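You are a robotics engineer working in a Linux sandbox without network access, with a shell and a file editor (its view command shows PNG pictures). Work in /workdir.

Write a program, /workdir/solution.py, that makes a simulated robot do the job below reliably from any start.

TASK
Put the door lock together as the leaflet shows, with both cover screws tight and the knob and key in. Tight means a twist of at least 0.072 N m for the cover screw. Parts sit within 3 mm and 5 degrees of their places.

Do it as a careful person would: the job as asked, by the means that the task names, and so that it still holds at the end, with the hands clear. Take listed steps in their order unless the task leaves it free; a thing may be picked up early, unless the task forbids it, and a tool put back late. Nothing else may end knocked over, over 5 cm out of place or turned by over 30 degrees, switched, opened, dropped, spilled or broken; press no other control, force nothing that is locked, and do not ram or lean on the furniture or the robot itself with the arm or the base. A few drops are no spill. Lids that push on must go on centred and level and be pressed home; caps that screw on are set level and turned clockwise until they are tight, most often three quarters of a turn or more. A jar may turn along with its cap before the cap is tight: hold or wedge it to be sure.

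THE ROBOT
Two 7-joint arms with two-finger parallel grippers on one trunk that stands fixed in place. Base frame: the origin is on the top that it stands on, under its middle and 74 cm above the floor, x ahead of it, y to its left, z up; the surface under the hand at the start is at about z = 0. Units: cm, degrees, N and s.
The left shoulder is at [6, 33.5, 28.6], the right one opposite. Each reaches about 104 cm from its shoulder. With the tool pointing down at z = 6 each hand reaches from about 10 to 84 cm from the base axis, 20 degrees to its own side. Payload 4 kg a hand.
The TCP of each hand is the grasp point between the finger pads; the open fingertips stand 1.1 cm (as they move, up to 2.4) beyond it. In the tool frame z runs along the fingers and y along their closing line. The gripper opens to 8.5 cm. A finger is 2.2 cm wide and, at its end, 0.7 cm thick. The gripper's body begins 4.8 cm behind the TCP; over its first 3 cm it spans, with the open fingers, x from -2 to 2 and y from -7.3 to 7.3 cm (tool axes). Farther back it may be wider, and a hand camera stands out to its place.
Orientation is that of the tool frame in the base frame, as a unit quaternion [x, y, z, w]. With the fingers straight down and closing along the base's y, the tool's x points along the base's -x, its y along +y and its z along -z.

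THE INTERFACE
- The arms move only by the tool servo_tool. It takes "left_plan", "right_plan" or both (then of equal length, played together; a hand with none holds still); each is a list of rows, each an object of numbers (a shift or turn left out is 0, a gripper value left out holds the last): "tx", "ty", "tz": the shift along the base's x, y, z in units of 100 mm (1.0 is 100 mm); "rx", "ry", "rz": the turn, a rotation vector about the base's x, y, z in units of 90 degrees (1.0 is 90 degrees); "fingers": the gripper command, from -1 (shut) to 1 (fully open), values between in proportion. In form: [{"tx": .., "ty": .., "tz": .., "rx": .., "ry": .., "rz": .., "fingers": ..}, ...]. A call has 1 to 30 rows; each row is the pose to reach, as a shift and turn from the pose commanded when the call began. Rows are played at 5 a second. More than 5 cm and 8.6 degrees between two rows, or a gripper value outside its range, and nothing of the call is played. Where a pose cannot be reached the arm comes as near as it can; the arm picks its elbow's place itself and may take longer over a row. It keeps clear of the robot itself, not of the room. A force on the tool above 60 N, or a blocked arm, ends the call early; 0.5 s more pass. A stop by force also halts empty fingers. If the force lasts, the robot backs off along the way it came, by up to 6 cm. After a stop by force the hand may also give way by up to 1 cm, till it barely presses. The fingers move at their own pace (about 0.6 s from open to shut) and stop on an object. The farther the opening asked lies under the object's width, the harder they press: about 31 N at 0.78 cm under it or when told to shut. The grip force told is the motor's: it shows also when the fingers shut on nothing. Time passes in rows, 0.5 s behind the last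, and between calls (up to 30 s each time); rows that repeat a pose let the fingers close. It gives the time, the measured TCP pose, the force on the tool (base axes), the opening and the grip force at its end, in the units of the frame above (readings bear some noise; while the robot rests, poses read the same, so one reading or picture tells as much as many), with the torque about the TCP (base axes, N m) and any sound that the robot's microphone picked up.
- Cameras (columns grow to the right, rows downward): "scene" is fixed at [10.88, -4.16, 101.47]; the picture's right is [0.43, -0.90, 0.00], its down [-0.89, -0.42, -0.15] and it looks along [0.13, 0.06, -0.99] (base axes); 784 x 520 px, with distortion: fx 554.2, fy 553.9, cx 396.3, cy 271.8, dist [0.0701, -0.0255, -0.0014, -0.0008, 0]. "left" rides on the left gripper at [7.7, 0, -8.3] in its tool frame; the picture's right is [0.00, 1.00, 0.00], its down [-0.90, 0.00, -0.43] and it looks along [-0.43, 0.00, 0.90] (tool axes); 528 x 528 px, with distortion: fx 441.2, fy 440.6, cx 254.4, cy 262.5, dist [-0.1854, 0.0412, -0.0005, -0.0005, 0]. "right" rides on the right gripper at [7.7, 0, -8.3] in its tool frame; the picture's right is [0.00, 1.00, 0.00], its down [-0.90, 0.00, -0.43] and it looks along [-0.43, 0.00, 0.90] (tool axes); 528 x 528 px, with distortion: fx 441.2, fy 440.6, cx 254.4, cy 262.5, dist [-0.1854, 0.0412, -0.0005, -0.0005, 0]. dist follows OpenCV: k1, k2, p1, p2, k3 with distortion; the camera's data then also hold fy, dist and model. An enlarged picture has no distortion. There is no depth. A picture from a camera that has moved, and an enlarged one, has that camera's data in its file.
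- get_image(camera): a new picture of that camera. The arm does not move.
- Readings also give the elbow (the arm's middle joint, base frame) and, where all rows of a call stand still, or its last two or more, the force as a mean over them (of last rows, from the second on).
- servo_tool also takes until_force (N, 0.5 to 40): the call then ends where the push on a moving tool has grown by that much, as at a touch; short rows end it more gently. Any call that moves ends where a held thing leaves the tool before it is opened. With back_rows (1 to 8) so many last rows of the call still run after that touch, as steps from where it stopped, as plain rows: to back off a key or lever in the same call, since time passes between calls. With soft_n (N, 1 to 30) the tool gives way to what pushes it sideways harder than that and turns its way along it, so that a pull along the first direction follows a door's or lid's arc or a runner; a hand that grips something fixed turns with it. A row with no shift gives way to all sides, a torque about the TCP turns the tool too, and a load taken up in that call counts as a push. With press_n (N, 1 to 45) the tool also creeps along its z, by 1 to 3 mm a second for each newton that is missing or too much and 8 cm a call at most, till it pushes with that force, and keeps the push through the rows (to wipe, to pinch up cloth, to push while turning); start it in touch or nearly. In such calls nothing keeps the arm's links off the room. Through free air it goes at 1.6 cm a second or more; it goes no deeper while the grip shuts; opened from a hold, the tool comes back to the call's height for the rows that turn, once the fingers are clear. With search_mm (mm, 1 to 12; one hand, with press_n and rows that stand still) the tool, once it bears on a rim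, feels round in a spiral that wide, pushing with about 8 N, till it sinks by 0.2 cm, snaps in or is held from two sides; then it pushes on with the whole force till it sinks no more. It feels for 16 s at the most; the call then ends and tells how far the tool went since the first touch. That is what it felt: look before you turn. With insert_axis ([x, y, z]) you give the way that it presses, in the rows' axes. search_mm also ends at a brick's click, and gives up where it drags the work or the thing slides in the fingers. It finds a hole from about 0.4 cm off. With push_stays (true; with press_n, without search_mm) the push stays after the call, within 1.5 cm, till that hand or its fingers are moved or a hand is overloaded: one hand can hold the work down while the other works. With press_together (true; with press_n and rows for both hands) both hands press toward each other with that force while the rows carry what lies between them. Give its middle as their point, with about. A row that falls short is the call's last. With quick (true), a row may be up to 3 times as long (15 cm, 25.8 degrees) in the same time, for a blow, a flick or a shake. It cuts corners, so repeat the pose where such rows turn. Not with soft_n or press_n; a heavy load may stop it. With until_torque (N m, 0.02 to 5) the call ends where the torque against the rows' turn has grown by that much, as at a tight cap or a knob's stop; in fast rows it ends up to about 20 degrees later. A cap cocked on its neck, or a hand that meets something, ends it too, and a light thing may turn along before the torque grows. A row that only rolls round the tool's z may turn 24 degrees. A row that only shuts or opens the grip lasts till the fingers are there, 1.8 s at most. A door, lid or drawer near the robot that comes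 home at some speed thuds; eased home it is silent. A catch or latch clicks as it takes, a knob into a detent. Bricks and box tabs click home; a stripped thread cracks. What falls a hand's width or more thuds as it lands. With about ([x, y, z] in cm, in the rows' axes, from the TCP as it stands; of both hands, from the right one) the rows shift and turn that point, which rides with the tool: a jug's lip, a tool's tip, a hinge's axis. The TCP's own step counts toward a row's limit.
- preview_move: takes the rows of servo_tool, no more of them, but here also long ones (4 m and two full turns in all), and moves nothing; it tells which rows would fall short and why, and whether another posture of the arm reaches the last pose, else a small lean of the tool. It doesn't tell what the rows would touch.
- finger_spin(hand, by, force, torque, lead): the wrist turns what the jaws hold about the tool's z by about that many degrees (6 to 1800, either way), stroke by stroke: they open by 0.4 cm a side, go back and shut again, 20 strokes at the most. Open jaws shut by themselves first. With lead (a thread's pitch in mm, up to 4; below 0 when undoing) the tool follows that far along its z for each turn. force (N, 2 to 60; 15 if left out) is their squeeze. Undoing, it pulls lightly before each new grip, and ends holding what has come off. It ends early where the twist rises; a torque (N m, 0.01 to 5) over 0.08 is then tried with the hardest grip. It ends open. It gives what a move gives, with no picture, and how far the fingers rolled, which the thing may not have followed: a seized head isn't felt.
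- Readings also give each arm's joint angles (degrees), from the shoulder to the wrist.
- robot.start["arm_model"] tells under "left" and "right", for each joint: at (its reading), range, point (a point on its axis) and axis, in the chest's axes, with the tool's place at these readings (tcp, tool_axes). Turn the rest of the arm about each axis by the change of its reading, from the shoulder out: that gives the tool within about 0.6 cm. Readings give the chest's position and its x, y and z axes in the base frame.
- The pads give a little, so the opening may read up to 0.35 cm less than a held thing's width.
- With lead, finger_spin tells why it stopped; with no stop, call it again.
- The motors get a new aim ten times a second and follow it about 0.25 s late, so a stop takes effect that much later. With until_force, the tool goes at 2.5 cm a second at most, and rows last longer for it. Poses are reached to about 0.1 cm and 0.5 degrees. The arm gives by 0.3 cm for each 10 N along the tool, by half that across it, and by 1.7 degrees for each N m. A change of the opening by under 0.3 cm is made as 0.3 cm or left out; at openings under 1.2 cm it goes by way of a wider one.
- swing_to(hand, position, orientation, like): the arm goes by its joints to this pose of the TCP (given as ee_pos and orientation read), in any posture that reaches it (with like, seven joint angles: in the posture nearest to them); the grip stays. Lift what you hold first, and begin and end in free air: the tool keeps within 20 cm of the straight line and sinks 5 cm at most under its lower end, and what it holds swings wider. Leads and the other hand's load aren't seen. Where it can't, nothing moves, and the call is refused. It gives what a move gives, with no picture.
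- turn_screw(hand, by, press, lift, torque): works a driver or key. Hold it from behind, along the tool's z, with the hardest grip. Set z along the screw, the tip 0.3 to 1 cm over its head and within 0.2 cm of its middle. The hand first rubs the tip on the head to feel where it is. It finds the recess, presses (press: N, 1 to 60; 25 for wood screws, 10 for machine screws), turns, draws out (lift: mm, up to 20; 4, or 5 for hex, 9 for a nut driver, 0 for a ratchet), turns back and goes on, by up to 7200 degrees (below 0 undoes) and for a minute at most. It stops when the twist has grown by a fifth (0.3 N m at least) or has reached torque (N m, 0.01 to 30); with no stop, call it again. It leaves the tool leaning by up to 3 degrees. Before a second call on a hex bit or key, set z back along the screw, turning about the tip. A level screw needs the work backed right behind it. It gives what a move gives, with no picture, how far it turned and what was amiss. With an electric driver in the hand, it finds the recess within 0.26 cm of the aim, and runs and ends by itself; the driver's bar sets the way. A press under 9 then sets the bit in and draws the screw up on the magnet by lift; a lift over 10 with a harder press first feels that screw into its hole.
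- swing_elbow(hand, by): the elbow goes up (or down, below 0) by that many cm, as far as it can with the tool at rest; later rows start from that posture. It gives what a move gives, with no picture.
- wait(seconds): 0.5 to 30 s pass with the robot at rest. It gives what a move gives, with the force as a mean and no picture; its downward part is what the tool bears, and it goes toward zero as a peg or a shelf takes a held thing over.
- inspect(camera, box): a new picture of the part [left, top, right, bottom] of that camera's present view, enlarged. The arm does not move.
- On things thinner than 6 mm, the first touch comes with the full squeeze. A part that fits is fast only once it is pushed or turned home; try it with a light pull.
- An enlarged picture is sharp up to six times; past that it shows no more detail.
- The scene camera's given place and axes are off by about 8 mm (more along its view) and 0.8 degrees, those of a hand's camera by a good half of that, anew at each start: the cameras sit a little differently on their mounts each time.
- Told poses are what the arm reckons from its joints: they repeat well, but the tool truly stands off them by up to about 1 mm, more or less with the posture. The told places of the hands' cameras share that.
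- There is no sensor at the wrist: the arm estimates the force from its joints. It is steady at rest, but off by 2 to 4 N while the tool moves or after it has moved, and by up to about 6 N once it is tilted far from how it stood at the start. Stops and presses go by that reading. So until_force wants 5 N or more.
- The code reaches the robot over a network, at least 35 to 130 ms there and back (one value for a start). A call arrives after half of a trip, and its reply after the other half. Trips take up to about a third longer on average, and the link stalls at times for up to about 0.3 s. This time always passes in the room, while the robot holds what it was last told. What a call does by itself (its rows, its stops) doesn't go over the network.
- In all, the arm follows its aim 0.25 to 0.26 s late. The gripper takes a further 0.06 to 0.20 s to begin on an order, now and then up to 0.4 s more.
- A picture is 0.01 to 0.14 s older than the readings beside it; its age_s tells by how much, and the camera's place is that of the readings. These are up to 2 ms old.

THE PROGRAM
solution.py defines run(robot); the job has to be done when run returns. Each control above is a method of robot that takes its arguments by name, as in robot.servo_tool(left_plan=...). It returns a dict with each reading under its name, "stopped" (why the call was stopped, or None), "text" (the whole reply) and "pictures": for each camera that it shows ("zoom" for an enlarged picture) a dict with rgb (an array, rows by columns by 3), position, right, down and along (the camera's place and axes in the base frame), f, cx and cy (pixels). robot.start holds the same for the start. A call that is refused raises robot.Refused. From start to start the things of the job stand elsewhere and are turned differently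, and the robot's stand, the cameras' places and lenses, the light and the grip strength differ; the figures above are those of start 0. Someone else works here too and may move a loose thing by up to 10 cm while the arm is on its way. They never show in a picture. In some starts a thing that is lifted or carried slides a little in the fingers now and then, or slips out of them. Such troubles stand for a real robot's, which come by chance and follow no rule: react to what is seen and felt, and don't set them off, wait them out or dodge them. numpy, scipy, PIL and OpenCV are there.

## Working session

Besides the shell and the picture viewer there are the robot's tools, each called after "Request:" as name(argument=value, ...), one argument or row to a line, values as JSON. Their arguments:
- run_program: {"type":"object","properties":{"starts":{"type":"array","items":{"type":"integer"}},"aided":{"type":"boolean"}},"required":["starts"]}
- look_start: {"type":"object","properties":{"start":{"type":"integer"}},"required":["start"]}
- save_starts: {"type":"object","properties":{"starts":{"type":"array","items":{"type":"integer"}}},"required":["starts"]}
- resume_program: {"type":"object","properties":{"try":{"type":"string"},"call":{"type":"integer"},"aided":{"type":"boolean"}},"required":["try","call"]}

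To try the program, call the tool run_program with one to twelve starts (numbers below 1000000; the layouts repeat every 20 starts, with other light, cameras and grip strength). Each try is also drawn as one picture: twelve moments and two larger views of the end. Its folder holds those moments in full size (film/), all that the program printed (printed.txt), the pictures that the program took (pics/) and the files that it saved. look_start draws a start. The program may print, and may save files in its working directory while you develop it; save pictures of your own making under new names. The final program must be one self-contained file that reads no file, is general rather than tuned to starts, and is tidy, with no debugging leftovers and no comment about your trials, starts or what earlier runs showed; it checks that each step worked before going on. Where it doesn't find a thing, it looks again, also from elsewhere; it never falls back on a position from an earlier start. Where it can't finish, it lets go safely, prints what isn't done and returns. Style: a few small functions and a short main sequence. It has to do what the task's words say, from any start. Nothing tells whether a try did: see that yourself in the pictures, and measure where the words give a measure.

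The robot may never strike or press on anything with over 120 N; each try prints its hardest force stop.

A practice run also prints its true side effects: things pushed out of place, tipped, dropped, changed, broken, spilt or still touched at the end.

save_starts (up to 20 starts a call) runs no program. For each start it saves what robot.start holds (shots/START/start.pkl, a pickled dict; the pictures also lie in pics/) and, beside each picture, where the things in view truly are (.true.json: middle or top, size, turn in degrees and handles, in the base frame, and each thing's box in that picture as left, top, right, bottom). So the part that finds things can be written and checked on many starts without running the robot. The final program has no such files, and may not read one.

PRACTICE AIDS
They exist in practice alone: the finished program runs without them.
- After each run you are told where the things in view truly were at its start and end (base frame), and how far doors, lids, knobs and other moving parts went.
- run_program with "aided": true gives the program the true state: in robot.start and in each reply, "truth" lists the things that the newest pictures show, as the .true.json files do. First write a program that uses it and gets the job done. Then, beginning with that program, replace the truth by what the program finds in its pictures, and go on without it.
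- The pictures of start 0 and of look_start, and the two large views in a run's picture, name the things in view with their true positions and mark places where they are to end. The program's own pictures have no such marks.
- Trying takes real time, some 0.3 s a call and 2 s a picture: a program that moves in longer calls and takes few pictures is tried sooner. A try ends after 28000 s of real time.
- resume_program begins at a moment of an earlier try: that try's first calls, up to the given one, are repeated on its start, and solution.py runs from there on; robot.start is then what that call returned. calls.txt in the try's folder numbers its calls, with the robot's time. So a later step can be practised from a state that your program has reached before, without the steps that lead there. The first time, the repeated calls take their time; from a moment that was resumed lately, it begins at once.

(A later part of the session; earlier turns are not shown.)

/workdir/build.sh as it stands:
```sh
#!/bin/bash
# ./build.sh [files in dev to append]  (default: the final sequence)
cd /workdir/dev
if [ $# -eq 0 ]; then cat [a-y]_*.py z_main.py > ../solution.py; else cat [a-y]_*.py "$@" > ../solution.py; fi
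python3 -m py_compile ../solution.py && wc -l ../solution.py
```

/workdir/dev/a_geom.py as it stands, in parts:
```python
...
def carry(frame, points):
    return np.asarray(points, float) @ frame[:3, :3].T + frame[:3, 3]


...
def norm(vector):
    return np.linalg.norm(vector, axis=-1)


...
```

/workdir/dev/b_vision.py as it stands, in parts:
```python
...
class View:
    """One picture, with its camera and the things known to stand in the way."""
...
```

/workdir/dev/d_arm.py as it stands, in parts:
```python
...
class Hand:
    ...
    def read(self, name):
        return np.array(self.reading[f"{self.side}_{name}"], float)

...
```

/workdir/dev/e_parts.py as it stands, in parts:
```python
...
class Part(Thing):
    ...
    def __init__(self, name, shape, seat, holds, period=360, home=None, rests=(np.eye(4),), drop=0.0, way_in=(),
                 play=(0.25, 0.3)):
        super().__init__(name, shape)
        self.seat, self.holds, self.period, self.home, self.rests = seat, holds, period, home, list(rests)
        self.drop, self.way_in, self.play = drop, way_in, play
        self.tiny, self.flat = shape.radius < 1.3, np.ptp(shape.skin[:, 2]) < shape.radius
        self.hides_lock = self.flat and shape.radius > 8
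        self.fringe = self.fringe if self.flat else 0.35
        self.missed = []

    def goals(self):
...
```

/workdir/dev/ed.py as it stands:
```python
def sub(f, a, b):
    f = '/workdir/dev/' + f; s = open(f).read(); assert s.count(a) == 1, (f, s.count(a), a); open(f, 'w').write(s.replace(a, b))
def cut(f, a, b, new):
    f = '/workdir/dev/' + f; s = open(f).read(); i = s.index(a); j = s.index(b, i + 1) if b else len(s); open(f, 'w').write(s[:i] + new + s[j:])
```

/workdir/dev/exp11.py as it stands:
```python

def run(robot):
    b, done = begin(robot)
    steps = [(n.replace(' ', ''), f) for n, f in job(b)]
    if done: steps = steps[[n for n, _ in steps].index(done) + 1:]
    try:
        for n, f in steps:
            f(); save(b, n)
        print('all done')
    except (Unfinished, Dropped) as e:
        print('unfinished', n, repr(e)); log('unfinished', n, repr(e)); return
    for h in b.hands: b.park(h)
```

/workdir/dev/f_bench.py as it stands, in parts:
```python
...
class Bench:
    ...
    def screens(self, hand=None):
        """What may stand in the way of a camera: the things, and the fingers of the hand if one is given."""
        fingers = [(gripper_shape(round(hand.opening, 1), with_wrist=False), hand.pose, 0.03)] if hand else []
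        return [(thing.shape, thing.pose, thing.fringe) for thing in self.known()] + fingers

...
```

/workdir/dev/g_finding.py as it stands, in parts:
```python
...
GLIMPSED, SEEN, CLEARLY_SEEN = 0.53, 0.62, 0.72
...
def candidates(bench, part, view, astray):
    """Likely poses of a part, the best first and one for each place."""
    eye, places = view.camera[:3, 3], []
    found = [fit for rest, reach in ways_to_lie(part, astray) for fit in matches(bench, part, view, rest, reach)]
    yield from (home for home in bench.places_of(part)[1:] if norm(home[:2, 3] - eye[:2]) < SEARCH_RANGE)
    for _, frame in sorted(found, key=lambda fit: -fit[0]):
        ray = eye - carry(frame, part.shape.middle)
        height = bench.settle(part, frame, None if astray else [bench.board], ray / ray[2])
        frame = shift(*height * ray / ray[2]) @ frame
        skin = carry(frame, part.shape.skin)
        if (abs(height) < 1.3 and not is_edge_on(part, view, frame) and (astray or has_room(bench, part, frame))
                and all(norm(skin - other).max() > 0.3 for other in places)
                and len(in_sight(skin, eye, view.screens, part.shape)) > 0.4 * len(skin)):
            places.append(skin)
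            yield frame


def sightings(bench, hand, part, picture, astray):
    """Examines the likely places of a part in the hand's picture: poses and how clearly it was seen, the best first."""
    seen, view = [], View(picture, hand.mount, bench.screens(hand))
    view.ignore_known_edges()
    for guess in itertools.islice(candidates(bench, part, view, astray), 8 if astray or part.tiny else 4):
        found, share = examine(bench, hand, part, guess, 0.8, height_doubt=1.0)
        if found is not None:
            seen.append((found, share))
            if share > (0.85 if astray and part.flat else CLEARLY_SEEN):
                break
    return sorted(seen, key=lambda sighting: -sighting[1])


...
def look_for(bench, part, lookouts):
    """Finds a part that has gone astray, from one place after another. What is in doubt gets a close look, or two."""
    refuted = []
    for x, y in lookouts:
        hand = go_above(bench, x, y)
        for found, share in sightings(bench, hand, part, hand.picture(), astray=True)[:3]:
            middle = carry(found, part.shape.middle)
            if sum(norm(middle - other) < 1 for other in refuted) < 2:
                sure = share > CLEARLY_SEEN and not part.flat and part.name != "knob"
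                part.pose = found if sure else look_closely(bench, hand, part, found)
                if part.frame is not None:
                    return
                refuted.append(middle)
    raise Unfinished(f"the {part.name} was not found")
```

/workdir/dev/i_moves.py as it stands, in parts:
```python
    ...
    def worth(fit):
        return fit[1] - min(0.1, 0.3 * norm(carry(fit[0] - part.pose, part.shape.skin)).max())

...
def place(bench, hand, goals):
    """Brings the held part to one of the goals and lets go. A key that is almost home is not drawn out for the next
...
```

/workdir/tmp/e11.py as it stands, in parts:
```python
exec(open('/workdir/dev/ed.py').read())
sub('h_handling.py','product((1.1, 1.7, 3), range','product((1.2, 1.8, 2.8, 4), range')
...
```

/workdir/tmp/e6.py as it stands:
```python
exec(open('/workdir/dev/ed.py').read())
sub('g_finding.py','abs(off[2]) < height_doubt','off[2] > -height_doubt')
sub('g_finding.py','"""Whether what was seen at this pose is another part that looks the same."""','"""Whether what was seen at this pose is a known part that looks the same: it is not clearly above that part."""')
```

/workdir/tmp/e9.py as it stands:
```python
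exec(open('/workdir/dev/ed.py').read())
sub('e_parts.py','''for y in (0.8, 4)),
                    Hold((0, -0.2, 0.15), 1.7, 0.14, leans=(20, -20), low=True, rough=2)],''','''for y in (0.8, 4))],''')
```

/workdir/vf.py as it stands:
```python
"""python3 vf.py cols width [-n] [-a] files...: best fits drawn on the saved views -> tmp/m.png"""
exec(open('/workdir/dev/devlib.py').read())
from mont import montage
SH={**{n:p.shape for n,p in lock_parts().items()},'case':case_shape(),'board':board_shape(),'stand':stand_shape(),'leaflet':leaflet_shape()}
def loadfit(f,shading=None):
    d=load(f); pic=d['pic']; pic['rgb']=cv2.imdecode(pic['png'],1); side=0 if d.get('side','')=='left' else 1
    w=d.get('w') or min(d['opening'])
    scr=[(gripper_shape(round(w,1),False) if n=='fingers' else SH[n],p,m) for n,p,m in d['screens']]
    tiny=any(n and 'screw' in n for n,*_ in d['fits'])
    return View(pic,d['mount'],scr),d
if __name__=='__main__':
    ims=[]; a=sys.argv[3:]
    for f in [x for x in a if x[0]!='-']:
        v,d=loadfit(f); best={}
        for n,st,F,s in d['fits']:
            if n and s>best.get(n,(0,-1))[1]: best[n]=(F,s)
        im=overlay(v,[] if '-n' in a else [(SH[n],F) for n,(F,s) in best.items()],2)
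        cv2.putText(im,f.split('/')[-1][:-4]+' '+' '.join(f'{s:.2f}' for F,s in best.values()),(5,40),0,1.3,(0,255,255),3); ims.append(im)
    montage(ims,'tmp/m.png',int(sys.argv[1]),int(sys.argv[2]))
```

```bash
cd /workdir; grep -v " reg\|STOP" runs/055_start62/log.txt | cut -c1-150 | head -60
```

```text
[222] examine follower l 0.57 (8: 0.79) 0.60 11.48 11.66 0.93 | 86.3 -30.3 -30.3 0.90
[222] PLAN follower 11.48 11.66 0.93 | 86.3 -30.3 -30.3 -> [-6. 23.] left hold 1 [-128.8   50.     2.4    4.6]
[226] examine follower l 0.89 (8: 0.89) 0.37 11.53 11.48 0.96 | 86.3 -30.0 -30.1 0.89
[228] examine follower l 0.91 (8: 0.91) 0.65 11.53 11.49 1.01 | 86.3 -30.3 -30.3 0.85
[230] creep 2.26 True left [-0.05  0.03 -0.02] F [-1.8 -2.4  1.5]
[231] shut 1.8 23.8
[231] pick True w [1.8, 2.6]
[234] travel l [27.9 19.6  5.1] err 0.05 0.3 [ 25  58 -49 115  51  80 -19] drift 48
[235] creep 1.76 False left [-0.03 -0.06  0.4 ] F [-1.7 -2.1  2.9]
[237] PLAN follower -6.03 22.90 0.01 | -0.0 -0.0 179.9 -> [ 2.4 -2.7] right hold 0 [499.8   0.    3.4   1.1]
[245] examine follower r 0.83 (4: 0.83) 0.81 -6.25 22.84 0.03 | -0.0 -0.0 178.6 0.80
[247] examine follower r 0.87 (4: 0.87) 0.87 -6.20 22.84 0.07 | -0.0 -0.0 179.4 0.87
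[249] creep 1.88 True left [0.   0.06 0.06] F [-1.3  0.2  1.1]
[250] shut 1.8 23.3
[250] pick True w [3.37, 1.8]
[251]   PREVIEW right hand would fall short: row 15, 16 (row 15: joint 6, 7 at its end (1 is at the shoulder); short by 0.2 cm and 17.0 degrees; anoth
[255] measure 0.80 (5: 0.82) 0.81 hand 0.01 0.12 0.03 | -0.2 -0.2 -0.7  off 0.01 0.01 2.05 | -0.1 -0.6 -0.8 w 1.77
[258] measure 0.80 (5: 0.81) 0.79 hand 0.04 0.02 0.01 | 0.1 -0.0 -1.3  off -0.01 0.05 0.63 | 0.2 -0.0 -1.2 w 1.77
[260] creep 0.76 False left [-0.01  0.03  0.15] F [-0.8  0.5  1.4]
[262] measure 0.84 (5: 0.85) 0.79 hand -0.01 -0.03 0.00 | -0.0 -0.1 -1.7  off -0.02 0.02 0.04 | 0.1 -0.2 -2.0 w 1.77
[266] examine follower r 0.87 (4: 0.87) 0.87 2.40 -2.71 0.08 | 0.0 -0.0 -2.3 0.87
[266] ===== follower t 468.4
```

```bash
cd /workdir; ls runs/052_start62/pics | grep "png" | grep -v zoom | awk -F_ '$1>=100 && $1<=260' | tr '\n' ' '; ls runs/055_start62/pics | grep png | grep -v zoom | tr '\n' ' '; sed -n 60,100p runs/052_start62/log.txt | grep -v "STOP\| reg" | cut -c1-130 | tail -22; grep -n "knob" runs/052_start62/log.txt | head -3 | cut -c1-120
```

```text
118_left.png 125_left.png 138_left.png 145_left.png 162_left.png 165_left.png 169_left.png 173_left.png 192_right.png 196_right.png 200_right.png 204_right.png 219_right.png 222_right.png 226_right.png 231_right.png 256_left.png 257_left.png 293_right.png 296_right.png 300_right.png 304_right.png [170] measure 0.84 (5: 0.84) 0.83 hand 0.01 -0.00 -0.01 | 0.0 -0.1 0.0  off 0.01 -0.01 0.28 | -0.1 -0.1 0.3 w 2.19
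[174] examine lever 2 r 0.88 (7: 0.89) 0.87 -2.39 -0.02 1.21 | 0.0 0.0 0.3 0.89
[174] ===== lever2 t 299.6
[174] PLAN lever 3 -8.04 31.05 0.79 | 0.0 -0.0 0.1 -> [-2.4  0. ] right hold 0 [269.6  10.    3.8   1.3]
[179] examine lever 3 r 0.97 (4: 0.98) 0.32 -8.24 30.95 0.93 | 0.0 -0.0 0.1 0.98
[181] examine lever 3 r 0.98 (4: 0.98) 0.98 -8.23 30.94 0.94 | 0.1 -0.0 0.0 0.98
[183] creep 1.24 True left [ 0.09 -0.04  0.02] F [-1.3 -0.4  0.9]
[184] shut 2.19 23.9
[184] pick True w [2.72, 2.19]
[188] measure 0.87 0.87 hand 0.04 -0.04 0.00 | 0.2 -0.3 -1.0  off 0.01 -0.07 3.08 | 0.1 -0.1 -0.9 w 2.19
[191] measure 0.88 0.88 hand 0.00 -0.04 0.02 | 0.0 -0.2 -0.1  off 0.01 0.04 1.57 | 0.2 -0.4 0.1 w 2.19
[193] creep 1.33 True left [0.01 0.04 0.01] F [-0.7 -0.3  0. ]
[195] measure 0.81 (5: 0.81) 0.81 hand -0.03 0.03 -0.01 | 0.2 -0.1 0.1  off -0.01 0.06 0.30 | 0.3 0.1 0.1 w 2.19
[199] examine lever 3 r 0.88 (7: 0.89) 0.63 -2.39 0.05 1.47 | 0.0 -0.0 -0.2 0.89
[199] ===== lever3 t 326.8
[199] PLAN follower 13.77 31.04 -0.03 | 0.0 -0.0 -18.2 -> [ 2.4 -2.7] left hold 0 [221.3   0.    3.4   1.1]
[207] examine follower l 0.90 (4: 0.90) 0.89 13.76 30.89 0.04 | 0.0 0.0 -20.6 0.89
[209] examine follower l 0.89 (4: 0.90) 0.90 13.80 30.93 0.04 | 0.0 -0.0 -20.1 0.90
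[211] creep 1.87 True left [0.05 0.02 0.09] F [-1.2 -0.6  1.1]
[212] shut 1.77 23.7
[212] pick True w [1.77, 2.6]
[214] DROPPED follower 9.67 8.33 3.98 | 0.6 -0.1 -7.0 w 0.0 None
4:[44] examine knob l 0.27 (4: 0.31) 0.30 13.50 -4.50 0.30 | 0.0 0.0 0.0 NO
5:[45] examine knob l 1.00 1.00 2.77 15.70 -0.03 | -0.0 0.0 12.3 1.00
114:[239] PLAN knob 2.77 15.69 -0.06 | 0.0 -0.0 12.5 -> [13.5 -4.5] right hold 0 [347.3 -10.    6.4   1. ]
```

```bash
cd /workdir; python3 - <<'EOF'
import cv2,numpy as np
R='/workdir/runs/052_start62/pics/'
ims=[]
for n in ('052_left','138_left','231_right','256_left'):
    im=cv2.resize(cv2.imread(R+n+'.png'),(400,400)); cv2.putText(im,n,(5,20),0,.6,(0,255,255),2); ims.append(im)
cv2.imwrite('/workdir/tmp/m.png',np.hstack(ims))
EOF
sed -n 196,222p runs/052_start62/calls.txt | tr '\n' ';'
```

```text
196 325.1 s servo_tool;197 326.8 s servo_tool;198 326.9 s get_image;199 327.1 s inspect;200 329.8 s servo_tool;201 334.8 s swing_to;202 334.9 s preview_move;203 336.4 s servo_tool;204 342.9 s swing_to;205 343.0 s preview_move;206 345.9 s servo_tool;207 346.0 s inspect;208 347.7 s servo_tool;209 347.7 s inspect;210 348.9 s servo_tool;211 351.0 s servo_tool;212 352.0 s servo_tool;213 352.3 s preview_move;214 355.1 s servo_tool;215 356.2 s servo_tool;216 357.4 s servo_tool;217 359.6 s servo_tool;218 368.9 s swing_to;219 369.0 s preview_move;220 370.5 s servo_tool;221 370.6 s get_image;222 374.3 s inspect;
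```

View /workdir/tmp/m.png

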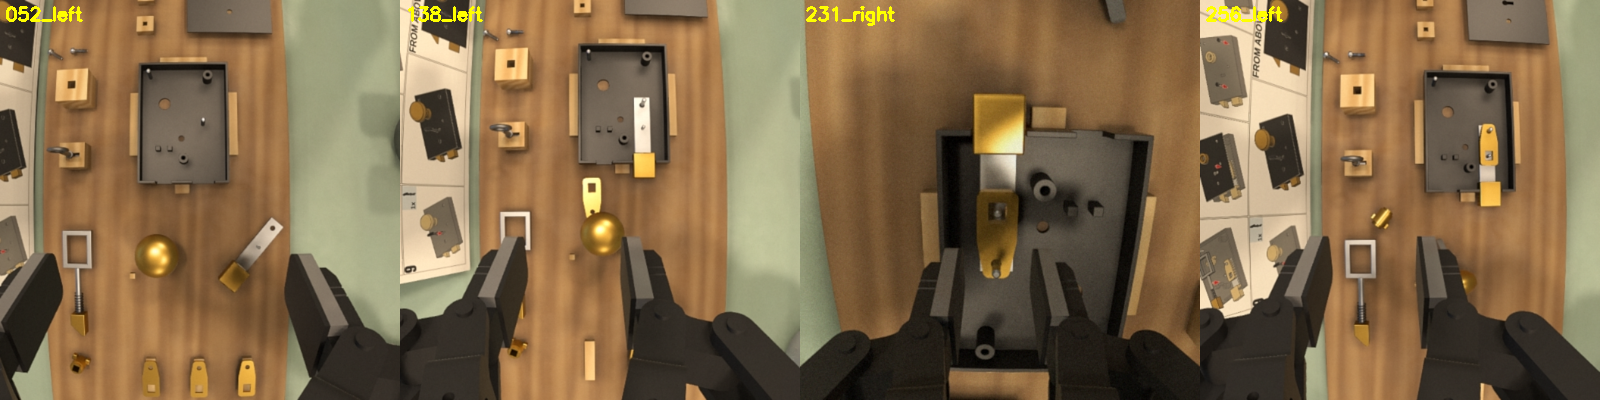

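```bash
cd /workdir; sed -n '/DROPPED lever/,/===== lever1/p' runs/052_start62/log.txt | grep -v " reg\|measure" | cut -c1-150 | head -20; python3 vf.py 4 400 $(ls runs/052_start62/fits/*_ex0.pkl | awk -F/ '{split($4,a,"_"); if(a[1]+0>=118 && a[1]+0<=140) print}' | tail -4)
```

```text
[89] DROPPED lever 1 2.11 7.64 9.89 | 0.2 0.0 0.3 w 0.0 None
[97] examine lever 1 l 0.22 (38: 0.64) 0.11 4.45 30.74 0.17 | 9.1 -2.4 -10.9 0.64
[98] examine lever 1 l 1.00 (4: 1.00) 1.00 3.88 13.49 0.09 | 0.0 0.0 -178.5 1.00
[103] examine lever 1 l 1.00 (4: 1.00) 1.00 3.89 13.38 0.08 | -0.0 0.0 -178.7 1.00
[103] PLAN lever 1 3.89 13.38 0.08 | -0.0 0.0 -178.7 -> [-2.4  0. ] left hold 1 [-88.8   0.    3.8   1.5]
[106] examine lever 1 l 1.00 (4: 1.00) 1.00 3.87 13.40 0.10 | 0.0 0.0 -178.7 1.00
[108] examine lever 1 l 0.00 (8: 0.00) 0.00 3.87 13.40 0.10 | 0.0 0.0 -178.7 NO
[108] pick False w [3.76, 3.04]
[114] examine lever 1 l 0.28 (38: 0.40) 0.09 4.31 31.03 0.81 | 0.0 0.0 0.2 NO
[115] examine lever 1 l 1.00 (4: 1.00) 1.00 3.80 13.47 0.07 | -0.0 0.0 -178.6 1.00
[120] examine lever 1 l 1.00 (4: 1.00) 1.00 3.89 13.38 0.08 | -0.0 0.0 -178.7 1.00
[120] PLAN lever 1 3.89 13.38 0.08 | -0.0 0.0 -178.7 -> [-2.4  0. ] left hold 1 [91.2  0.   3.8  2.1]
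[125] examine lever 1 l 0.98 (4: 0.98) 0.98 3.83 13.37 0.08 | -0.0 0.0 -178.6 0.98
[127] examine lever 1 l 0.98 (4: 0.98) 0.98 3.85 13.35 0.07 | 0.0 0.0 -178.7 0.98
[129] creep 1.28 True left [0.02 0.01 0.02] F [-1.6  0.1  1. ]
[130] shut 2.19 23.8
[130] pick True w [2.19, 3.04]
[140] creep 1.94 True left [ 0.01 -0.03 -0.04] F [-0.7 -0.5  0.6]
[146] examine lever 1 l 0.92 (7: 0.92) 0.92 -2.42 -0.02 0.91 | 0.0 -0.0 -0.1 0.91
[146] ===== lever1 t 257.8
```

```bash
cd /workdir; for r in 052_start78 052_start79; do sed -n '/===== follower/,/===== latch/p' runs/$r/log.txt | grep -v " reg\|STOP\|creep -0" | cut -c1-140 | head -24; done; sed -n '/===== lever3/,/pick False/p' runs/052_start76/log.txt | cut -c1-140
```

```text
[189] ===== follower t 273.2
[189] PLAN latch 7.17 21.30 0.05 | -0.0 -0.1 89.9 -> [ 2.4 -2. ] left hold 0 [179.7   0.    2.3   1. ]
[197] examine latch l 0.75 (8: 0.75) 0.73 7.14 21.24 0.03 | 0.0 -0.1 89.9 0.71
[199] examine latch l 0.03 (8: 0.04) 0.04 7.14 21.24 0.03 | 0.0 -0.1 89.9 NO
[199] pick False w [2.29, 2.29]
[205] examine latch l 0.74 (4: 0.76) 0.52 14.79 25.97 0.05 | 0.0 -0.1 84.4 0.76
[206] examine latch l 0.55 (34: 0.76) 0.42 14.79 25.97 0.05 | 0.0 -0.1 84.4 0.76
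[207] examine latch l 0.39 (19: 0.80) 0.24 14.79 25.97 0.05 | 0.0 -0.1 84.4 0.77
[208] examine latch l 0.38 (4: 0.74) 0.31 14.80 25.97 0.04 | 0.0 -0.1 84.4 0.74
[209] examine latch l 0.52 (68: 0.58) 0.52 14.77 25.88 0.03 | 0.1 0.0 -94.8 NO
[210] examine latch l 0.47 (4: 0.77) 0.31 14.79 25.97 0.05 | 0.0 -0.1 84.4 0.77
[211] examine latch l 0.28 (68: 0.39) 0.29 14.53 25.37 1.45 | -37.0 40.2 79.3 NO
[212] examine latch l 0.37 (68: 0.40) 0.39 14.19 25.93 3.80 | 4.5 -34.6 84.8 NO
[215] examine latch l 0.74 (4: 0.75) 0.74 14.76 25.94 0.02 | 0.0 -0.1 84.4 0.75
[215] PLAN latch 14.76 25.94 0.02 | 0.0 -0.1 84.4 -> [ 2.4 -2. ] left hold 0 [174.4   0.    1.6   1.3]
[220] examine latch l 0.72 (4: 0.74) 0.72 14.76 25.93 0.01 | 0.0 -0.1 84.3 0.74
[222] examine latch l 0.69 (4: 0.73) 0.69 14.80 25.93 0.06 | 0.0 -0.1 84.5 0.73
[224] creep 2.20 True left [ 0.01 -0.03 -0.  ] F [-0.1  0.3 -0.4]
[225] shut 0.68 30.1
[225] pick True w [0.68, 2.29]
[229] measure 0.67 (5: 0.77) 0.62 hand -0.01 -0.05 0.18 | -0.9 -2.7 -0.1  off 0.16 -0.82 3.48 | -0.9 -2.7 -0.0 w 0.68
[232] measure 0.75 (5: 0.75) 0.69 hand -0.03 -0.05 -0.01 | -0.1 -0.2 -0.2  off 0.19 -0.82 1.82 | -0.1 -0.4 -0.3 w 0.68
[234] creep 1.85 False left [0.02 0.03 0.55] F [ 1.1  0.3 -0.2]
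[236] creep 0.87 False left [-0.02  0.01  0.6 ] F [ 0.7  0.5 -0.2]
[202] ===== follower t 301.5
[202] PLAN latch 8.78 24.31 0.02 | 0.0 0.1 -176.2 -> [ 2.4 -2. ] left hold 0 [-86.3  10.    1.6   1.7]
[207] examine latch l 0.79 (4: 0.81) 0.79 8.78 24.22 0.04 | 0.0 0.1 -176.3 0.81
[209] examine latch l 0.83 (4: 0.84) 0.83 8.78 24.24 0.04 | 0.0 0.1 -176.4 0.84
[211] creep 2.32 False left [-0.06  0.08  0.4 ] F [1.2 0.3 1.9]
[212] creep 0.40 False left [-0.   -0.    0.38] F [ 0.8 -0.4  0.8]
[214] pick False w [1.55, 2.69]
[214] PLAN latch 8.78 24.24 0.04 | 0.0 0.1 -176.4 -> [ 2.4 -2. ] left hold 0 [ 93.5 -20.    2.3   1.9]
[219] examine latch l 0.79 (4: 0.79) 0.78 8.70 24.27 0.05 | 0.0 0.1 -176.3 0.79
[221] examine latch l 0.78 (4: 0.78) 0.78 8.72 24.25 0.08 | 0.0 0.1 -176.4 0.77
[223] creep 2.17 True left [-0.11 -0.01  0.11] F [1.7 0.5 3.7]
[224] shut 0.67 29.4
[224] pick True w [0.67, 2.69]
[229] measure 0.46 (5: 0.70) 0.69 hand 0.10 0.03 0.03 | 0.2 -0.8 -0.0  off 0.15 -0.79 3.24 | -0.0 -0.8 -0.1 w 0.67
[232] measure 0.70 (59: 0.70) 0.09 hand -0.04 0.02 -0.02 | 0.4 0.2 -0.1  off 0.18 -0.78 1.76 | 0.6 0.2 0.0 w 0.67
[234] creep 1.99 False left [-0.02  0.03  0.93] F [ 0.7  1.9 -1. ]
[236] creep 1.29 False left [-0.01 -0.02  0.23] F [1.2 1.8 1.2]
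[238] measure 0.57 (59: 0.64) 0.15 hand 0.07 0.00 0.03 | -0.3 0.4 0.4  off 0.06 0.02 0.08 | 0.1 0.0 0.4 w 0.67
[242] examine latch l 0.79 (4: 0.82) 0.82 2.49 -2.05 0.45 | 0.0 -0.0 0.5 0.79
[242] ===== latch t 371.7
[179] ===== lever3 t 251.6
[179] PLAN follower 6.13 26.02 -0.04 | 0.1 0.1 170.2 -> [ 2.4 -2.7] left hold 0 [170.    0.    3.4   1.1]
[187] examine follower l 0.81 (4: 0.82) 0.81 6.17 25.99 -0.02 | 0.0 0.1 172.3 0.81
[189] examine follower l 0.00 (4: 0.03) 0.02 6.17 25.99 -0.02 | 0.0 0.1 172.3 NO
[189] pick False w [3.46, 2.69]
```

```bash
cd /workdir; cat > tmp/e.py <<'EOF'
exec(open('/workdir/dev/ed.py').read())
sub('e_parts.py','''        self.missed = []
''','''        self.missed, self.looked_at = [], []
''')
sub('g_finding.py','''    """Likely poses of a part, the best first and one for each place."""''','''    """Likely poses of a part, the best first and one for each place, but for those looked at twice in vain."""''')
sub('g_finding.py','''                and all(norm(skin - other).max() > 0.3 for other in places)
''','''                and all(norm(skin - other).max() > 0.3 for other in places)
                and sum(any(norm(skin - other).max() < 1 for other in tried) for tried in part.looked_at) < 2
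''')
sub('g_finding.py','''    seen, view = [], View(picture, hand.mount, bench.screens(hand))
''','''    seen, tried, view = [], [], View(picture, hand.mount, bench.screens(hand))
''')
sub('g_finding.py','''        if found is not None:
            seen.append((found, share))
            if share > (0.85 if astray and part.flat else CLEARLY_SEEN):
                break
''','''        if found is None:
            tried.append(carry(guess, part.shape.skin))
        else:
            seen.append((found, share))
            if share > (0.85 if astray and part.flat else CLEARLY_SEEN):
                break
    part.looked_at = [*part.looked_at[-4:], tried]
''')
sub('g_finding.py','''    refuted = []
    for x, y in lookouts:''','''    refuted, part.looked_at = [], []
    for x, y in lookouts:''')
EOF
python3 tmp/e.py; ./build.sh debug.py exp11.py; cat dev/exp12.py | cut -c1-220
```

```text
2070 ../solution.py
import random
DROPS = {}
_old_bring = Bench.bring
def _bring(b, h, T):
    """dev only: the first carry of a chosen part ends with opened fingers"""
    share = DROPS.pop(h.load.name, None)
    if share is None or h.hold.rough: return _old_bring(b, h, T)
    if share < 1:
        if not h.can_follow(route := b.route(h, T)): return _old_bring(b, h, T)
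        h.play(route[:max(2, int(share * len(route)))])
    else: _old_bring(b, h, T)
    log('LETTING FALL', h.load.name, six(inv(b.case.pose) @ h.load.pose))
    h.play([h.pose], h.opening + 1.2)
Bench.bring = _bring
def run(robot):
    b, done = begin(robot)
    rng = random.Random(int(abs(robot.start['left_ee_pos'][0]) * 1000) + int(open('/workdir/seed.txt').read()))
    for n in open('/workdir/drops.txt').read().strip().split(','):
        n, p = n.split(':')
        if rng.random() < float(p): DROPS[n] = 1 if rng.random() < .6 else rng.uniform(.3, .8)
    steps = [(n.replace(' ', ''), f) for n, f in job(b)]
    if done: steps = steps[[n for n, _ in steps].index(done) + 1:]
    last = open('/workdir/last.txt').read().strip()
    try:
        for n, f in steps:
            f(); save(b, n)
            if n == last: break
        print('done')
    except (Unfinished, Dropped) as e:
        print('unfinished', n, repr(e)); log('unfinished', n, repr(e)); return
    for h in b.hands: b.park(h)
```

```bash
cd /workdir; sed -i 's/1 if rng.random() < .6 else rng.uniform(.3, .8)/1 if rng.random() < .3 else rng.uniform(.25, .95)/' dev/exp12.py; echo "dead bolt:0.25,lever 2:0.2,follower:0.7,latch:0.4,cover:0.2,screw 1:0.25,knob:0.4,key:0.45" > drops.txt; echo 31 > seed.txt; echo key > last.txt; ./build.sh debug.py exp12.py
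```

```text
2089 ../solution.py
```

Request:
run_program(
  starts=[81,82,83,84,85,86,87,88],
)

```text
start 81: the program ran to its end; ended at 965 s after 611 calls; force stops 0; side effects: none; picture: runs/056_start81/film.png
truly, at the start (base frame, cm): dead bolt middle [10.8, 6.6, 1.3], turned -140.0 degrees; lock lever middle [21.0, 26.2, 2.0], turned -90.0 degrees; lock lever middle [27.2, 26.2, 2.0], turned -90.0 degrees; lock lever middle [33.4, 26.2, 2.0], turned -90.0 degrees; latch follower middle [39.1, 15.2, 2.2], turned -91.0 degrees; spring latch middle [42.4, 26.9, 1.9], turned 130.0 degrees; lock cover middle [23.0, -26.0, 2.9], turned -90.0 degrees; door knob middle [42.5, -11.0, 5.1], turned -90.0 degrees; door key middle [42.7, -2.5, 4.8], turned -90.0 degrees; cover screw middle [44.0, -20.7, 1.3], turned -30.0 degrees; cover screw middle [34.6, 5.0, 1.3], turned -85.0 degrees; electric cross screwdriver middle [41.9, -31.5, 16.9], turned -90.0 degrees; lock leaflet middle [58.7, -6.5, 13.3], turned -90.0 degrees; way bar (green end pushed in: it drives in; red: o middle [41.4, -31.5, 11.8], slid to 0.5 (shut -0.5, open 0.5); lock work board middle [31.5, -6.5, 2.3], turned -90.0 degrees; lock case middle [29.0, -6.5, 2.5], turned -90.0 degrees
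truly, at the end (base frame, cm): dead bolt middle [26.7, -2.4, 2.3], turned -91.0 degrees; lock lever middle [26.6, -4.8, 2.6], turned -92.0 degrees; latch follower middle [31.4, -9.2, 2.3], turned -80.0 degrees; spring latch middle [31.5, -4.3, 2.3], turned -90.0 degrees; lock cover middle [29.0, -6.5, 4.0], turned -92.0 degrees; door knob middle [31.3, -9.2, 5.2], turned -166.0 degrees; door key middle [29.4, -4.7, 4.7], turned -92.0 degrees; cover screw middle [25.9, -12.2, 2.8], turned -12.0 degrees; cover screw middle [29.1, -2.0, 2.8], turned 126.0 degrees; orange gym shorts middle [44.5, -64.1, 4.1], its own corners (two of the hem, then the upper outer ends) [[48.2, -66.3, 0.6], [47.4, -58.1, 0.6], [47.0, -56.6, 3.2], [55.6, -65.2, 1.9]], the middle of its top edge [45.9, -57.1, 7.6], 17% lying open; washing tub middle [43.5, -62.5, 5.0], turned -90.0 degrees; cross screwdriver middle [29.0, -41.5, 2.5], turned 0.0 degrees; electric cross screwdriver middle [41.7, -31.5, 16.9], turned -90.0 degrees; way bar (green end pushed in: it drives in; red: o middle [41.3, -31.5, 11.8], slid to 0.5 (shut -0.5, open 0.5)
truly, parts that move: way bar (green end pushed in: it drives in; red: o slides from -5 (shut) to 5 (open) mm: 5 at the start, 5 to 5 on the way, 5 at the end; electric cross screwdriver shaft turns from 0 (shut) to 360 (open) degrees: -0 at the start, -4610.7 to -0 on the way, -4610.7 at the end
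done

start 82: the program ran to its end; ended at 689 s after 444 calls; force stops 0; side effects: none; picture: runs/056_start82/film.png
truly, at the start (base frame, cm): dead bolt middle [25.6, 14.7, 1.9], turned -130.0 degrees; lock lever middle [26.0, 31.2, 2.0], turned -90.0 degrees; lock lever middle [32.2, 31.2, 2.0], turned -90.0 degrees; lock lever middle [38.4, 31.2, 2.0], turned -90.0 degrees; latch follower middle [47.8, 29.4, 2.2], turned -110.0 degrees; spring latch middle [47.5, 18.5, 1.9], turned -90.0 degrees; lock cover middle [28.0, -21.0, 2.9], turned -90.0 degrees; door knob middle [36.8, 14.1, 4.8], turned 166.0 degrees; door key middle [47.7, 2.5, 4.8], turned -90.0 degrees; cover screw middle [51.2, -11.6, 1.3], turned 86.0 degrees; cover screw middle [47.9, -11.9, 1.3], turned -117.0 degrees; electric cross screwdriver middle [46.9, -26.5, 16.9], turned -90.0 degrees; way bar (green end pushed in: it drives in; red: o middle [46.4, -26.5, 11.8], slid to 0.5 (shut -0.5, open 0.5); electric cross screwdriver shaft middle [47.0, -26.5, 6.5], turned to 0.0 degrees (shut 0.0, open 360.0); tool block middle [47.0, -26.5, 4.5], turned -90.0 degrees; lock leaflet middle [63.7, -1.5, 13.3], turned -90.0 degrees
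truly, at the end (base frame, cm): dead bolt middle [31.6, 2.6, 2.3], turned -90.0 degrees; lock lever middle [31.4, 0.1, 2.6], turned -86.0 degrees; latch follower middle [36.4, -4.2, 2.3], turned -90.0 degrees; spring latch middle [47.5, 18.5, 1.9], turned -90.0 degrees; lock cover middle [28.0, -21.0, 2.9], turned -90.0 degrees; door knob middle [43.1, 17.4, 4.7], turned 14.0 degrees; door key middle [47.7, 2.5, 4.8], turned -90.0 degrees; cover screw middle [51.2, -11.6, 1.3], turned 86.0 degrees; cover screw middle [47.9, -11.9, 1.3], turned -117.0 degrees; electric cross screwdriver middle [46.9, -26.5, 16.9], turned -90.0 degrees; way bar (green end pushed in: it drives in; red: o middle [46.4, -26.5, 11.8], slid to 0.5 (shut -0.5, open 0.5); orange gym shorts middle [49.5, -59.1, 4.1], its own corners (two of the hem, then the upper outer ends) [[53.2, -61.3, 0.6], [52.4, -53.1, 0.6], [52.0, -51.6, 3.2], [60.6, -60.2, 1.9]], the middle of its top edge [50.9, -52.1, 7.6], 17% lying open; washing tub middle [48.5, -57.5, 5.0], turned -90.0 degrees; electric cross screwdriver shaft middle [47.0, -26.5, 6.5], turned to -0.0 degrees (shut 0.0, open 360.0); cross screwdriver middle [34.0, -36.5, 2.5], turned 0.0 degrees; tool block middle [47.0, -26.5, 4.5], turned -90.0 degrees
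truly, parts that move: way bar (green end pushed in: it drives in; red: o slides from -5 (shut) to 5 (open) mm: 5 at the start, 5 to 5 on the way, 5 at the end; electric cross screwdriver shaft turns from 0 (shut) to 360 (open) degrees: 0 at the start, -0.2 to 0 on the way, -0 at the end
unfinished latch Unfinished('the knob was not found')

start 83: the program ran to its end; ended at 902 s after 561 calls; force stops 0; side effects: none; picture: runs/056_start83/film.png
truly, at the start (base frame, cm): dead bolt middle [16.0, -9.1, 0.9], turned -104.0 degrees; lock lever middle [26.0, 26.2, 2.0], turned -90.0 degrees; lock lever middle [32.2, 26.2, 2.0], turned -90.0 degrees; lock lever middle [38.4, 26.2, 2.0], turned -90.0 degrees; latch follower middle [36.7, 16.6, 2.2], turned -86.0 degrees; spring latch middle [45.1, 15.0, 1.9], turned -64.0 degrees; lock cover middle [28.0, -26.0, 2.9], turned -90.0 degrees; door knob middle [44.8, -14.9, 4.8], turned -108.0 degrees; door key middle [47.7, -2.5, 4.8], turned -90.0 degrees; cover screw middle [42.5, -20.5, 1.3], turned 40.0 degrees; cover screw middle [50.4, -18.1, 1.3], turned 30.0 degrees; electric cross screwdriver middle [46.9, -31.5, 16.9], turned -90.0 degrees; way bar (green end pushed in: it drives in; red: o middle [46.4, -31.5, 11.8], slid to 0.5 (shut -0.5, open 0.5); electric cross screwdriver shaft middle [47.0, -31.5, 6.5], turned to -0.0 degrees (shut 0.0, open 360.0); tool block middle [47.0, -31.5, 4.5], turned -90.0 degrees; lock leaflet middle [63.7, -6.5, 13.3], turned -90.0 degrees
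truly, at the end (base frame, cm): dead bolt middle [31.7, -2.4, 2.3], turned -91.0 degrees; lock lever middle [31.6, -4.8, 2.6], turned -92.0 degrees; latch follower middle [36.3, -9.2, 2.3], turned -92.0 degrees; spring latch middle [36.4, -4.2, 2.3], turned -91.0 degrees; lock cover middle [34.0, -6.4, 4.0], turned -92.0 degrees; door knob middle [36.3, -9.2, 5.1], turned -92.0 degrees; door key middle [34.4, -4.6, 4.7], turned -91.0 degrees; cover screw middle [34.1, -2.0, 2.8], turned -145.0 degrees; cover screw middle [30.9, -12.2, 2.8], turned -9.0 degrees; orange gym shorts middle [49.5, -64.1, 4.1], its own corners (two of the hem, then the upper outer ends) [[53.2, -66.3, 0.6], [52.4, -58.1, 0.6], [52.0, -56.6, 3.2], [60.6, -65.2, 1.9]], the middle of its top edge [50.9, -57.1, 7.6], 17% lying open; washing tub middle [48.5, -62.5, 5.0], turned -90.0 degrees; cross screwdriver middle [34.0, -41.5, 2.5], turned 0.0 degrees
truly, parts that move: way bar (green end pushed in: it drives in; red: o slides from -5 (shut) to 5 (open) mm: 5 at the start, 5 to 5 on the way, 5 at the end; electric cross screwdriver shaft turns from 0 (shut) to 360 (open) degrees: -0 at the start, -4604.6 to 0.1 on the way, -4604.6 at the end
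done

start 84: the program ran to its end; ended at 853 s after 522 calls; force stops 0; side effects: none; picture: runs/056_start84/film.png
truly, at the start (base frame, cm): dead bolt middle [13.7, -3.7, 1.6], turned 35.0 degrees; lock lever middle [21.0, 21.2, 2.0], turned -90.0 degrees; lock lever middle [27.2, 21.2, 2.0], turned -90.0 degrees; lock lever middle [33.4, 21.2, 2.0], turned -90.0 degrees; latch follower middle [35.6, 26.6, 2.2], turned -135.0 degrees; spring latch middle [41.0, 13.0, 1.9], turned -99.0 degrees; lock cover middle [23.0, -31.0, 2.9], turned -90.0 degrees; door knob middle [42.5, -16.0, 5.1], turned -90.0 degrees; door key middle [42.7, -7.5, 4.8], turned -90.0 degrees; cover screw middle [35.7, -37.8, 1.3], turned 44.0 degrees; cover screw middle [45.4, -20.7, 1.3], turned -50.0 degrees; electric cross screwdriver middle [41.9, -36.5, 16.9], turned -90.0 degrees; way bar (green end pushed in: it drives in; red: o middle [41.4, -36.5, 11.8], slid to 0.5 (shut -0.5, open 0.5); tool block middle [42.0, -36.5, 4.5], turned -90.0 degrees; lock leaflet middle [58.7, -11.5, 13.3], turned -90.0 degrees; lock work board middle [31.5, -11.5, 2.3], turned -90.0 degrees
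truly, at the end (base frame, cm): dead bolt middle [26.6, -7.4, 2.3], turned -91.0 degrees; lock lever middle [26.6, -9.9, 2.6], turned -91.0 degrees; spring latch middle [31.5, -9.3, 2.3], turned -91.0 degrees; lock cover middle [29.0, -11.5, 4.0], turned -92.0 degrees; door knob middle [31.3, -14.2, 5.2], turned -91.0 degrees; door key middle [29.4, -9.7, 4.7], turned -89.0 degrees; cover screw middle [25.9, -17.2, 2.8], turned -20.0 degrees; cover screw middle [29.1, -7.0, 2.8], turned -81.0 degrees; washing tub middle [43.5, -67.5, 5.0], turned -90.0 degrees; orange gym shorts middle [44.5, -69.1, 4.1], its own corners (two of the hem, then the upper outer ends) [[48.2, -71.3, 0.6], [47.4, -63.1, 0.6], [47.0, -61.6, 3.2], [55.6, -70.2, 1.9]], the middle of its top edge [45.9, -62.1, 7.6], 17% lying open; cross screwdriver middle [29.0, -46.5, 2.5], turned 0.0 degrees; electric cross screwdriver middle [41.7, -36.2, 16.9], turned -90.0 degrees; way bar (green end pushed in: it drives in; red: o middle [41.3, -36.4, 11.8], slid to 0.5 (shut -0.5, open 0.5); tool block middle [41.9, -36.5, 4.5], turned -90.0 degrees
truly, parts that move: way bar (green end pushed in: it drives in; red: o slides from -5 (shut) to 5 (open) mm: 5 at the start, 5 to 5 on the way, 5 at the end; electric cross screwdriver shaft turns from 0 (shut) to 360 (open) degrees: -0 at the start, -4616.8 to -0 on the way, -4616.8 at the end
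done

start 85: the program ran to its end; ended at 1655 s after 946 calls; force stops 0; side effects: none; picture: runs/056_start85/film.png
truly, at the start (base frame, cm): dead bolt middle [14.1, -8.7, 0.9], turned -175.0 degrees; lock lever middle [26.0, 26.2, 2.0], turned -90.0 degrees; lock lever middle [32.2, 26.2, 2.0], turned -90.0 degrees; lock lever middle [38.4, 26.2, 2.0], turned -90.0 degrees; latch follower middle [51.4, 12.1, 2.2], turned -148.0 degrees; spring latch middle [46.1, 12.6, 1.9], turned 95.0 degrees; lock cover middle [28.0, -26.0, 2.9], turned -90.0 degrees; door knob middle [49.0, -18.8, 4.8], turned 97.0 degrees; door key middle [47.7, -2.5, 4.8], turned -90.0 degrees; cover screw middle [48.7, -23.2, 1.3], turned -14.0 degrees; cover screw middle [38.9, -29.3, 1.3], turned -79.0 degrees; electric cross screwdriver middle [46.9, -31.5, 16.9], turned -90.0 degrees; way bar (green end pushed in: it drives in; red: o middle [46.4, -31.5, 11.8], slid to 0.5 (shut -0.5, open 0.5); tool block middle [47.0, -31.5, 4.5], turned -90.0 degrees; cross screwdriver middle [34.0, -41.5, 2.5], turned 0.0 degrees; lock leaflet middle [64.0, -4.7, 13.3], turned -90.0 degrees
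truly, at the end (base frame, cm): dead bolt middle [31.7, -2.4, 2.3], turned -91.0 degrees; spring latch middle [36.4, -4.3, 2.3], turned -91.0 degrees; lock cover middle [34.0, -6.6, 4.0], turned -91.0 degrees; door knob middle [36.3, -9.2, 5.2], turned 89.0 degrees; door key middle [32.4, -4.6, 4.7], turned -83.0 degrees; electric cross screwdriver middle [46.7, -31.3, 16.9], turned -90.0 degrees; way bar (green end pushed in: it drives in; red: o middle [46.3, -31.4, 11.8], slid to 0.5 (shut -0.5, open 0.5); tool block middle [47.0, -31.5, 4.5], turned -90.0 degrees; cross screwdriver middle [34.0, -41.5, 2.5], turned 0.0 degrees; washing tub middle [48.5, -62.5, 5.0], turned -90.0 degrees; orange gym shorts middle [49.5, -64.1, 4.1], its own corners (two of the hem, then the upper outer ends) [[53.2, -66.3, 0.6], [52.4, -58.1, 0.6], [52.0, -56.6, 3.2], [60.6, -65.2, 1.9]], the middle of its top edge [50.9, -57.1, 7.6], 17% lying open
truly, parts that move: way bar (green end pushed in: it drives in; red: o slides from -5 (shut) to 5 (open) mm: 5 at the start, 5 to 5 on the way, 5 at the end; electric cross screwdriver shaft turns from 0 (shut) to 360 (open) degrees: -0 at the start, -4612.3 to 0.1 on the way, -4612.3 at the end
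unfinished key Unfinished('the key was not found')

start 86: the program ran to its end; ended at 1099 s after 585 calls; force stops 0; side effects: none; picture: runs/056_start86/film.png
truly, at the start (base frame, cm): dead bolt middle [21.5, 12.3, 1.9], turned 177.0 degrees; lock lever middle [26.0, 26.2, 2.0], turned -90.0 degrees; lock lever middle [32.2, 26.2, 2.0], turned -90.0 degrees; lock lever middle [38.4, 26.2, 2.0], turned -90.0 degrees; latch follower middle [38.6, 17.0, 2.2], turned -39.0 degrees; spring latch middle [47.2, 14.2, 1.9], turned -73.0 degrees; lock cover middle [28.0, -26.0, 2.9], turned -90.0 degrees; door knob middle [45.5, -15.6, 4.8], turned -5.0 degrees; door key middle [47.7, -2.5, 4.8], turned -90.0 degrees; cover screw middle [48.5, -22.8, 1.3], turned -79.0 degrees; cover screw middle [51.7, -0.6, 1.3], turned 41.0 degrees; electric cross screwdriver middle [46.9, -31.5, 16.9], turned -90.0 degrees; way bar (green end pushed in: it drives in; red: o middle [46.4, -31.5, 11.8], slid to 0.5 (shut -0.5, open 0.5); electric cross screwdriver shaft middle [47.0, -31.5, 6.5], turned to -0.0 degrees (shut 0.0, open 360.0); tool block middle [47.0, -31.5, 4.5], turned -90.0 degrees; lock case middle [34.0, -6.5, 2.5], turned -90.0 degrees
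truly, at the end (base frame, cm): dead bolt middle [31.6, -2.4, 2.3], turned -90.0 degrees; lock lever middle [31.6, -4.9, 2.6], turned -90.0 degrees; lock lever middle [31.7, -4.8, 2.3], turned -90.0 degrees; latch follower middle [35.6, -1.1, 2.6], turned -17.0 degrees; spring latch middle [47.2, 14.2, 1.9], turned -72.0 degrees; lock cover middle [28.0, -26.0, 2.9], turned -90.0 degrees; door knob middle [45.5, -15.6, 4.8], turned -5.0 degrees; door key middle [47.7, -2.5, 4.8], turned -90.0 degrees; cover screw middle [48.5, -22.8, 1.3], turned -79.0 degrees; cover screw middle [51.7, -0.6, 1.3], turned 41.0 degrees; electric cross screwdriver middle [46.9, -31.5, 16.9], turned -90.0 degrees; way bar (green end pushed in: it drives in; red: o middle [46.4, -31.5, 11.8], slid to 0.5 (shut -0.5, open 0.5); tool block middle [47.0, -31.5, 4.5], turned -90.0 degrees; cross screwdriver middle [34.0, -41.5, 2.5], turned 0.0 degrees; washing tub middle [48.5, -62.5, 5.0], turned -90.0 degrees; orange gym shorts middle [49.5, -64.1, 4.1], its own corners (two of the hem, then the upper outer ends) [[53.2, -66.3, 0.6], [52.4, -58.1, 0.6], [52.0, -56.6, 3.2], [60.6, -65.2, 1.9]], the middle of its top edge [50.9, -57.1, 7.6], 17% lying open
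truly, parts that move: way bar (green end pushed in: it drives in; red: o slides from -5 (shut) to 5 (open) mm: 5 at the start, 5 to 5 on the way, 5 at the end; electric cross screwdriver shaft turns from 0 (shut) to 360 (open) degrees: -0 at the start, -0 to 0.2 on the way, 0.2 at the end
unfinished follower Unfinished('the follower was not found')

start 87: the program ran to its end; ended at 797 s after 488 calls; force stops 0; side effects: none; picture: runs/056_start87/film.png
truly, at the start (base frame, cm): dead bolt middle [20.2, 3.9, 1.9], turned 101.0 degrees; lock lever middle [26.0, 26.2, 2.0], turned -90.0 degrees; lock lever middle [32.2, 26.2, 2.0], turned -90.0 degrees; lock lever middle [38.4, 26.2, 2.0], turned -90.0 degrees; latch follower middle [42.7, 20.4, 2.2], turned -46.0 degrees; spring latch middle [42.7, 11.5, 1.9], turned -142.0 degrees; lock cover middle [28.0, -26.0, 2.9], turned -90.0 degrees; door knob middle [46.9, -21.2, 4.8], turned -66.0 degrees; door key middle [47.7, -2.5, 4.8], turned -90.0 degrees; cover screw middle [46.4, 1.8, 1.3], turned -3.0 degrees; cover screw middle [49.5, -6.6, 1.3], turned -69.0 degrees; electric cross screwdriver middle [46.9, -31.5, 16.9], turned -90.0 degrees; way bar (green end pushed in: it drives in; red: o middle [46.4, -31.5, 11.8], slid to 0.5 (shut -0.5, open 0.5); electric cross screwdriver shaft middle [47.0, -31.5, 6.5], turned to -0.0 degrees (shut 0.0, open 360.0); tool block middle [47.0, -31.5, 4.5], turned -90.0 degrees; lock leaflet middle [63.7, -6.5, 13.3], turned -90.0 degrees
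truly, at the end (base frame, cm): dead bolt middle [31.7, -2.4, 2.3], turned -91.0 degrees; lock lever middle [31.7, -4.8, 2.6], turned -92.0 degrees; latch follower middle [36.4, -9.3, 2.3], turned -91.0 degrees; spring latch middle [36.5, -4.2, 2.3], turned -91.0 degrees; lock cover middle [34.1, -6.6, 4.0], turned -91.0 degrees; door knob middle [36.4, -9.3, 5.2], turned -91.0 degrees; door key middle [34.5, -4.7, 4.7], turned -91.0 degrees; cover screw middle [30.9, -12.2, 2.8], turned -164.0 degrees; cover screw middle [34.1, -2.0, 2.8], turned 175.0 degrees; orange gym shorts middle [49.5, -64.1, 4.1], its own corners (two of the hem, then the upper outer ends) [[53.2, -66.3, 0.6], [52.4, -58.1, 0.6], [52.0, -56.6, 3.2], [60.6, -65.2, 1.9]], the middle of its top edge [50.9, -57.1, 7.6], 17% lying open; washing tub middle [48.5, -62.5, 5.0], turned -90.0 degrees; cross screwdriver middle [34.0, -41.5, 2.5], turned 0.0 degrees; electric cross screwdriver middle [46.7, -31.3, 16.9], turned -90.0 degrees; way bar (green end pushed in: it drives in; red: o middle [46.3, -31.3, 11.8], slid to 0.5 (shut -0.5, open 0.5)
truly, parts that move: way bar (green end pushed in: it drives in; red: o slides from -5 (shut) to 5 (open) mm: 5 at the start, 5 to 5 on the way, 5 at the end; electric cross screwdriver shaft turns from 0 (shut) to 360 (open) degrees: -0 at the start, -4671.8 to -0 on the way, -4671.8 at the end
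done

start 88: the program ran to its end; ended at 939 s after 561 calls; force stops 0; side effects: none; picture: runs/056_start88/film.png
truly, at the start (base frame, cm): dead bolt middle [10.4, 0.8, 0.9], turned 125.0 degrees; lock lever middle [21.0, 26.2, 2.0], turned -90.0 degrees; lock lever middle [27.2, 26.2, 2.0], turned -90.0 degrees; lock lever middle [33.4, 26.2, 2.0], turned -90.0 degrees; latch follower middle [30.3, 14.3, 2.2], turned -153.0 degrees; spring latch middle [42.9, 24.4, 1.9], turned -70.0 degrees; lock cover middle [23.0, -26.0, 2.9], turned -90.0 degrees; door knob middle [41.6, 7.0, 4.8], turned -87.0 degrees; door key middle [42.7, -2.5, 4.8], turned -90.0 degrees; cover screw middle [38.2, -16.0, 1.3], turned 28.0 degrees; cover screw middle [32.1, -30.0, 1.3], turned -44.0 degrees; electric cross screwdriver middle [41.9, -31.5, 16.9], turned -90.0 degrees; way bar (green end pushed in: it drives in; red: o middle [41.4, -31.5, 11.8], slid to 0.5 (shut -0.5, open 0.5); tool block middle [42.0, -31.5, 4.5], turned -90.0 degrees; lock leaflet middle [58.7, -6.5, 13.3], turned -90.0 degrees; cross screwdriver middle [29.0, -41.5, 2.5], turned 0.0 degrees
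truly, at the end (base frame, cm): dead bolt middle [26.6, -2.3, 2.3], turned -91.0 degrees; lock lever middle [26.6, -4.8, 2.6], turned -91.0 degrees; latch follower middle [31.4, -9.3, 2.3], turned -92.0 degrees; spring latch middle [31.4, -4.3, 2.3], turned -91.0 degrees; lock cover middle [29.1, -6.5, 4.0], turned -92.0 degrees; door knob middle [31.4, -9.2, 5.1], turned -92.0 degrees; door key middle [29.4, -4.7, 4.7], turned -92.0 degrees; cover screw middle [29.1, -2.0, 2.8], turned 18.0 degrees; cover screw middle [25.9, -12.2, 2.8], turned -136.0 degrees; orange gym shorts middle [44.5, -64.1, 4.1], its own corners (two of the hem, then the upper outer ends) [[48.2, -66.3, 0.6], [47.4, -58.1, 0.6], [47.0, -56.6, 3.2], [55.6, -65.2, 1.9]], the middle of its top edge [45.9, -57.1, 7.6], 17% lying open; washing tub middle [43.5, -62.5, 5.0], turned -90.0 degrees; cross screwdriver middle [29.0, -41.5, 2.5], turned 0.0 degrees; electric cross screwdriver middle [41.8, -31.4, 16.9], turned -89.0 degrees; way bar (green end pushed in: it drives in; red: o middle [41.4, -31.5, 11.8], slid to 0.5 (shut -0.5, open 0.5)
truly, parts that move: way bar (green end pushed in: it drives in; red: o slides from -5 (shut) to 5 (open) mm: 5 at the start, 5 to 5 on the way, 5 at the end; electric cross screwdriver shaft turns from 0 (shut) to 360 (open) degrees: -0 at the start, -4642.1 to -0 on the way, -4642.1 at the end
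done
```

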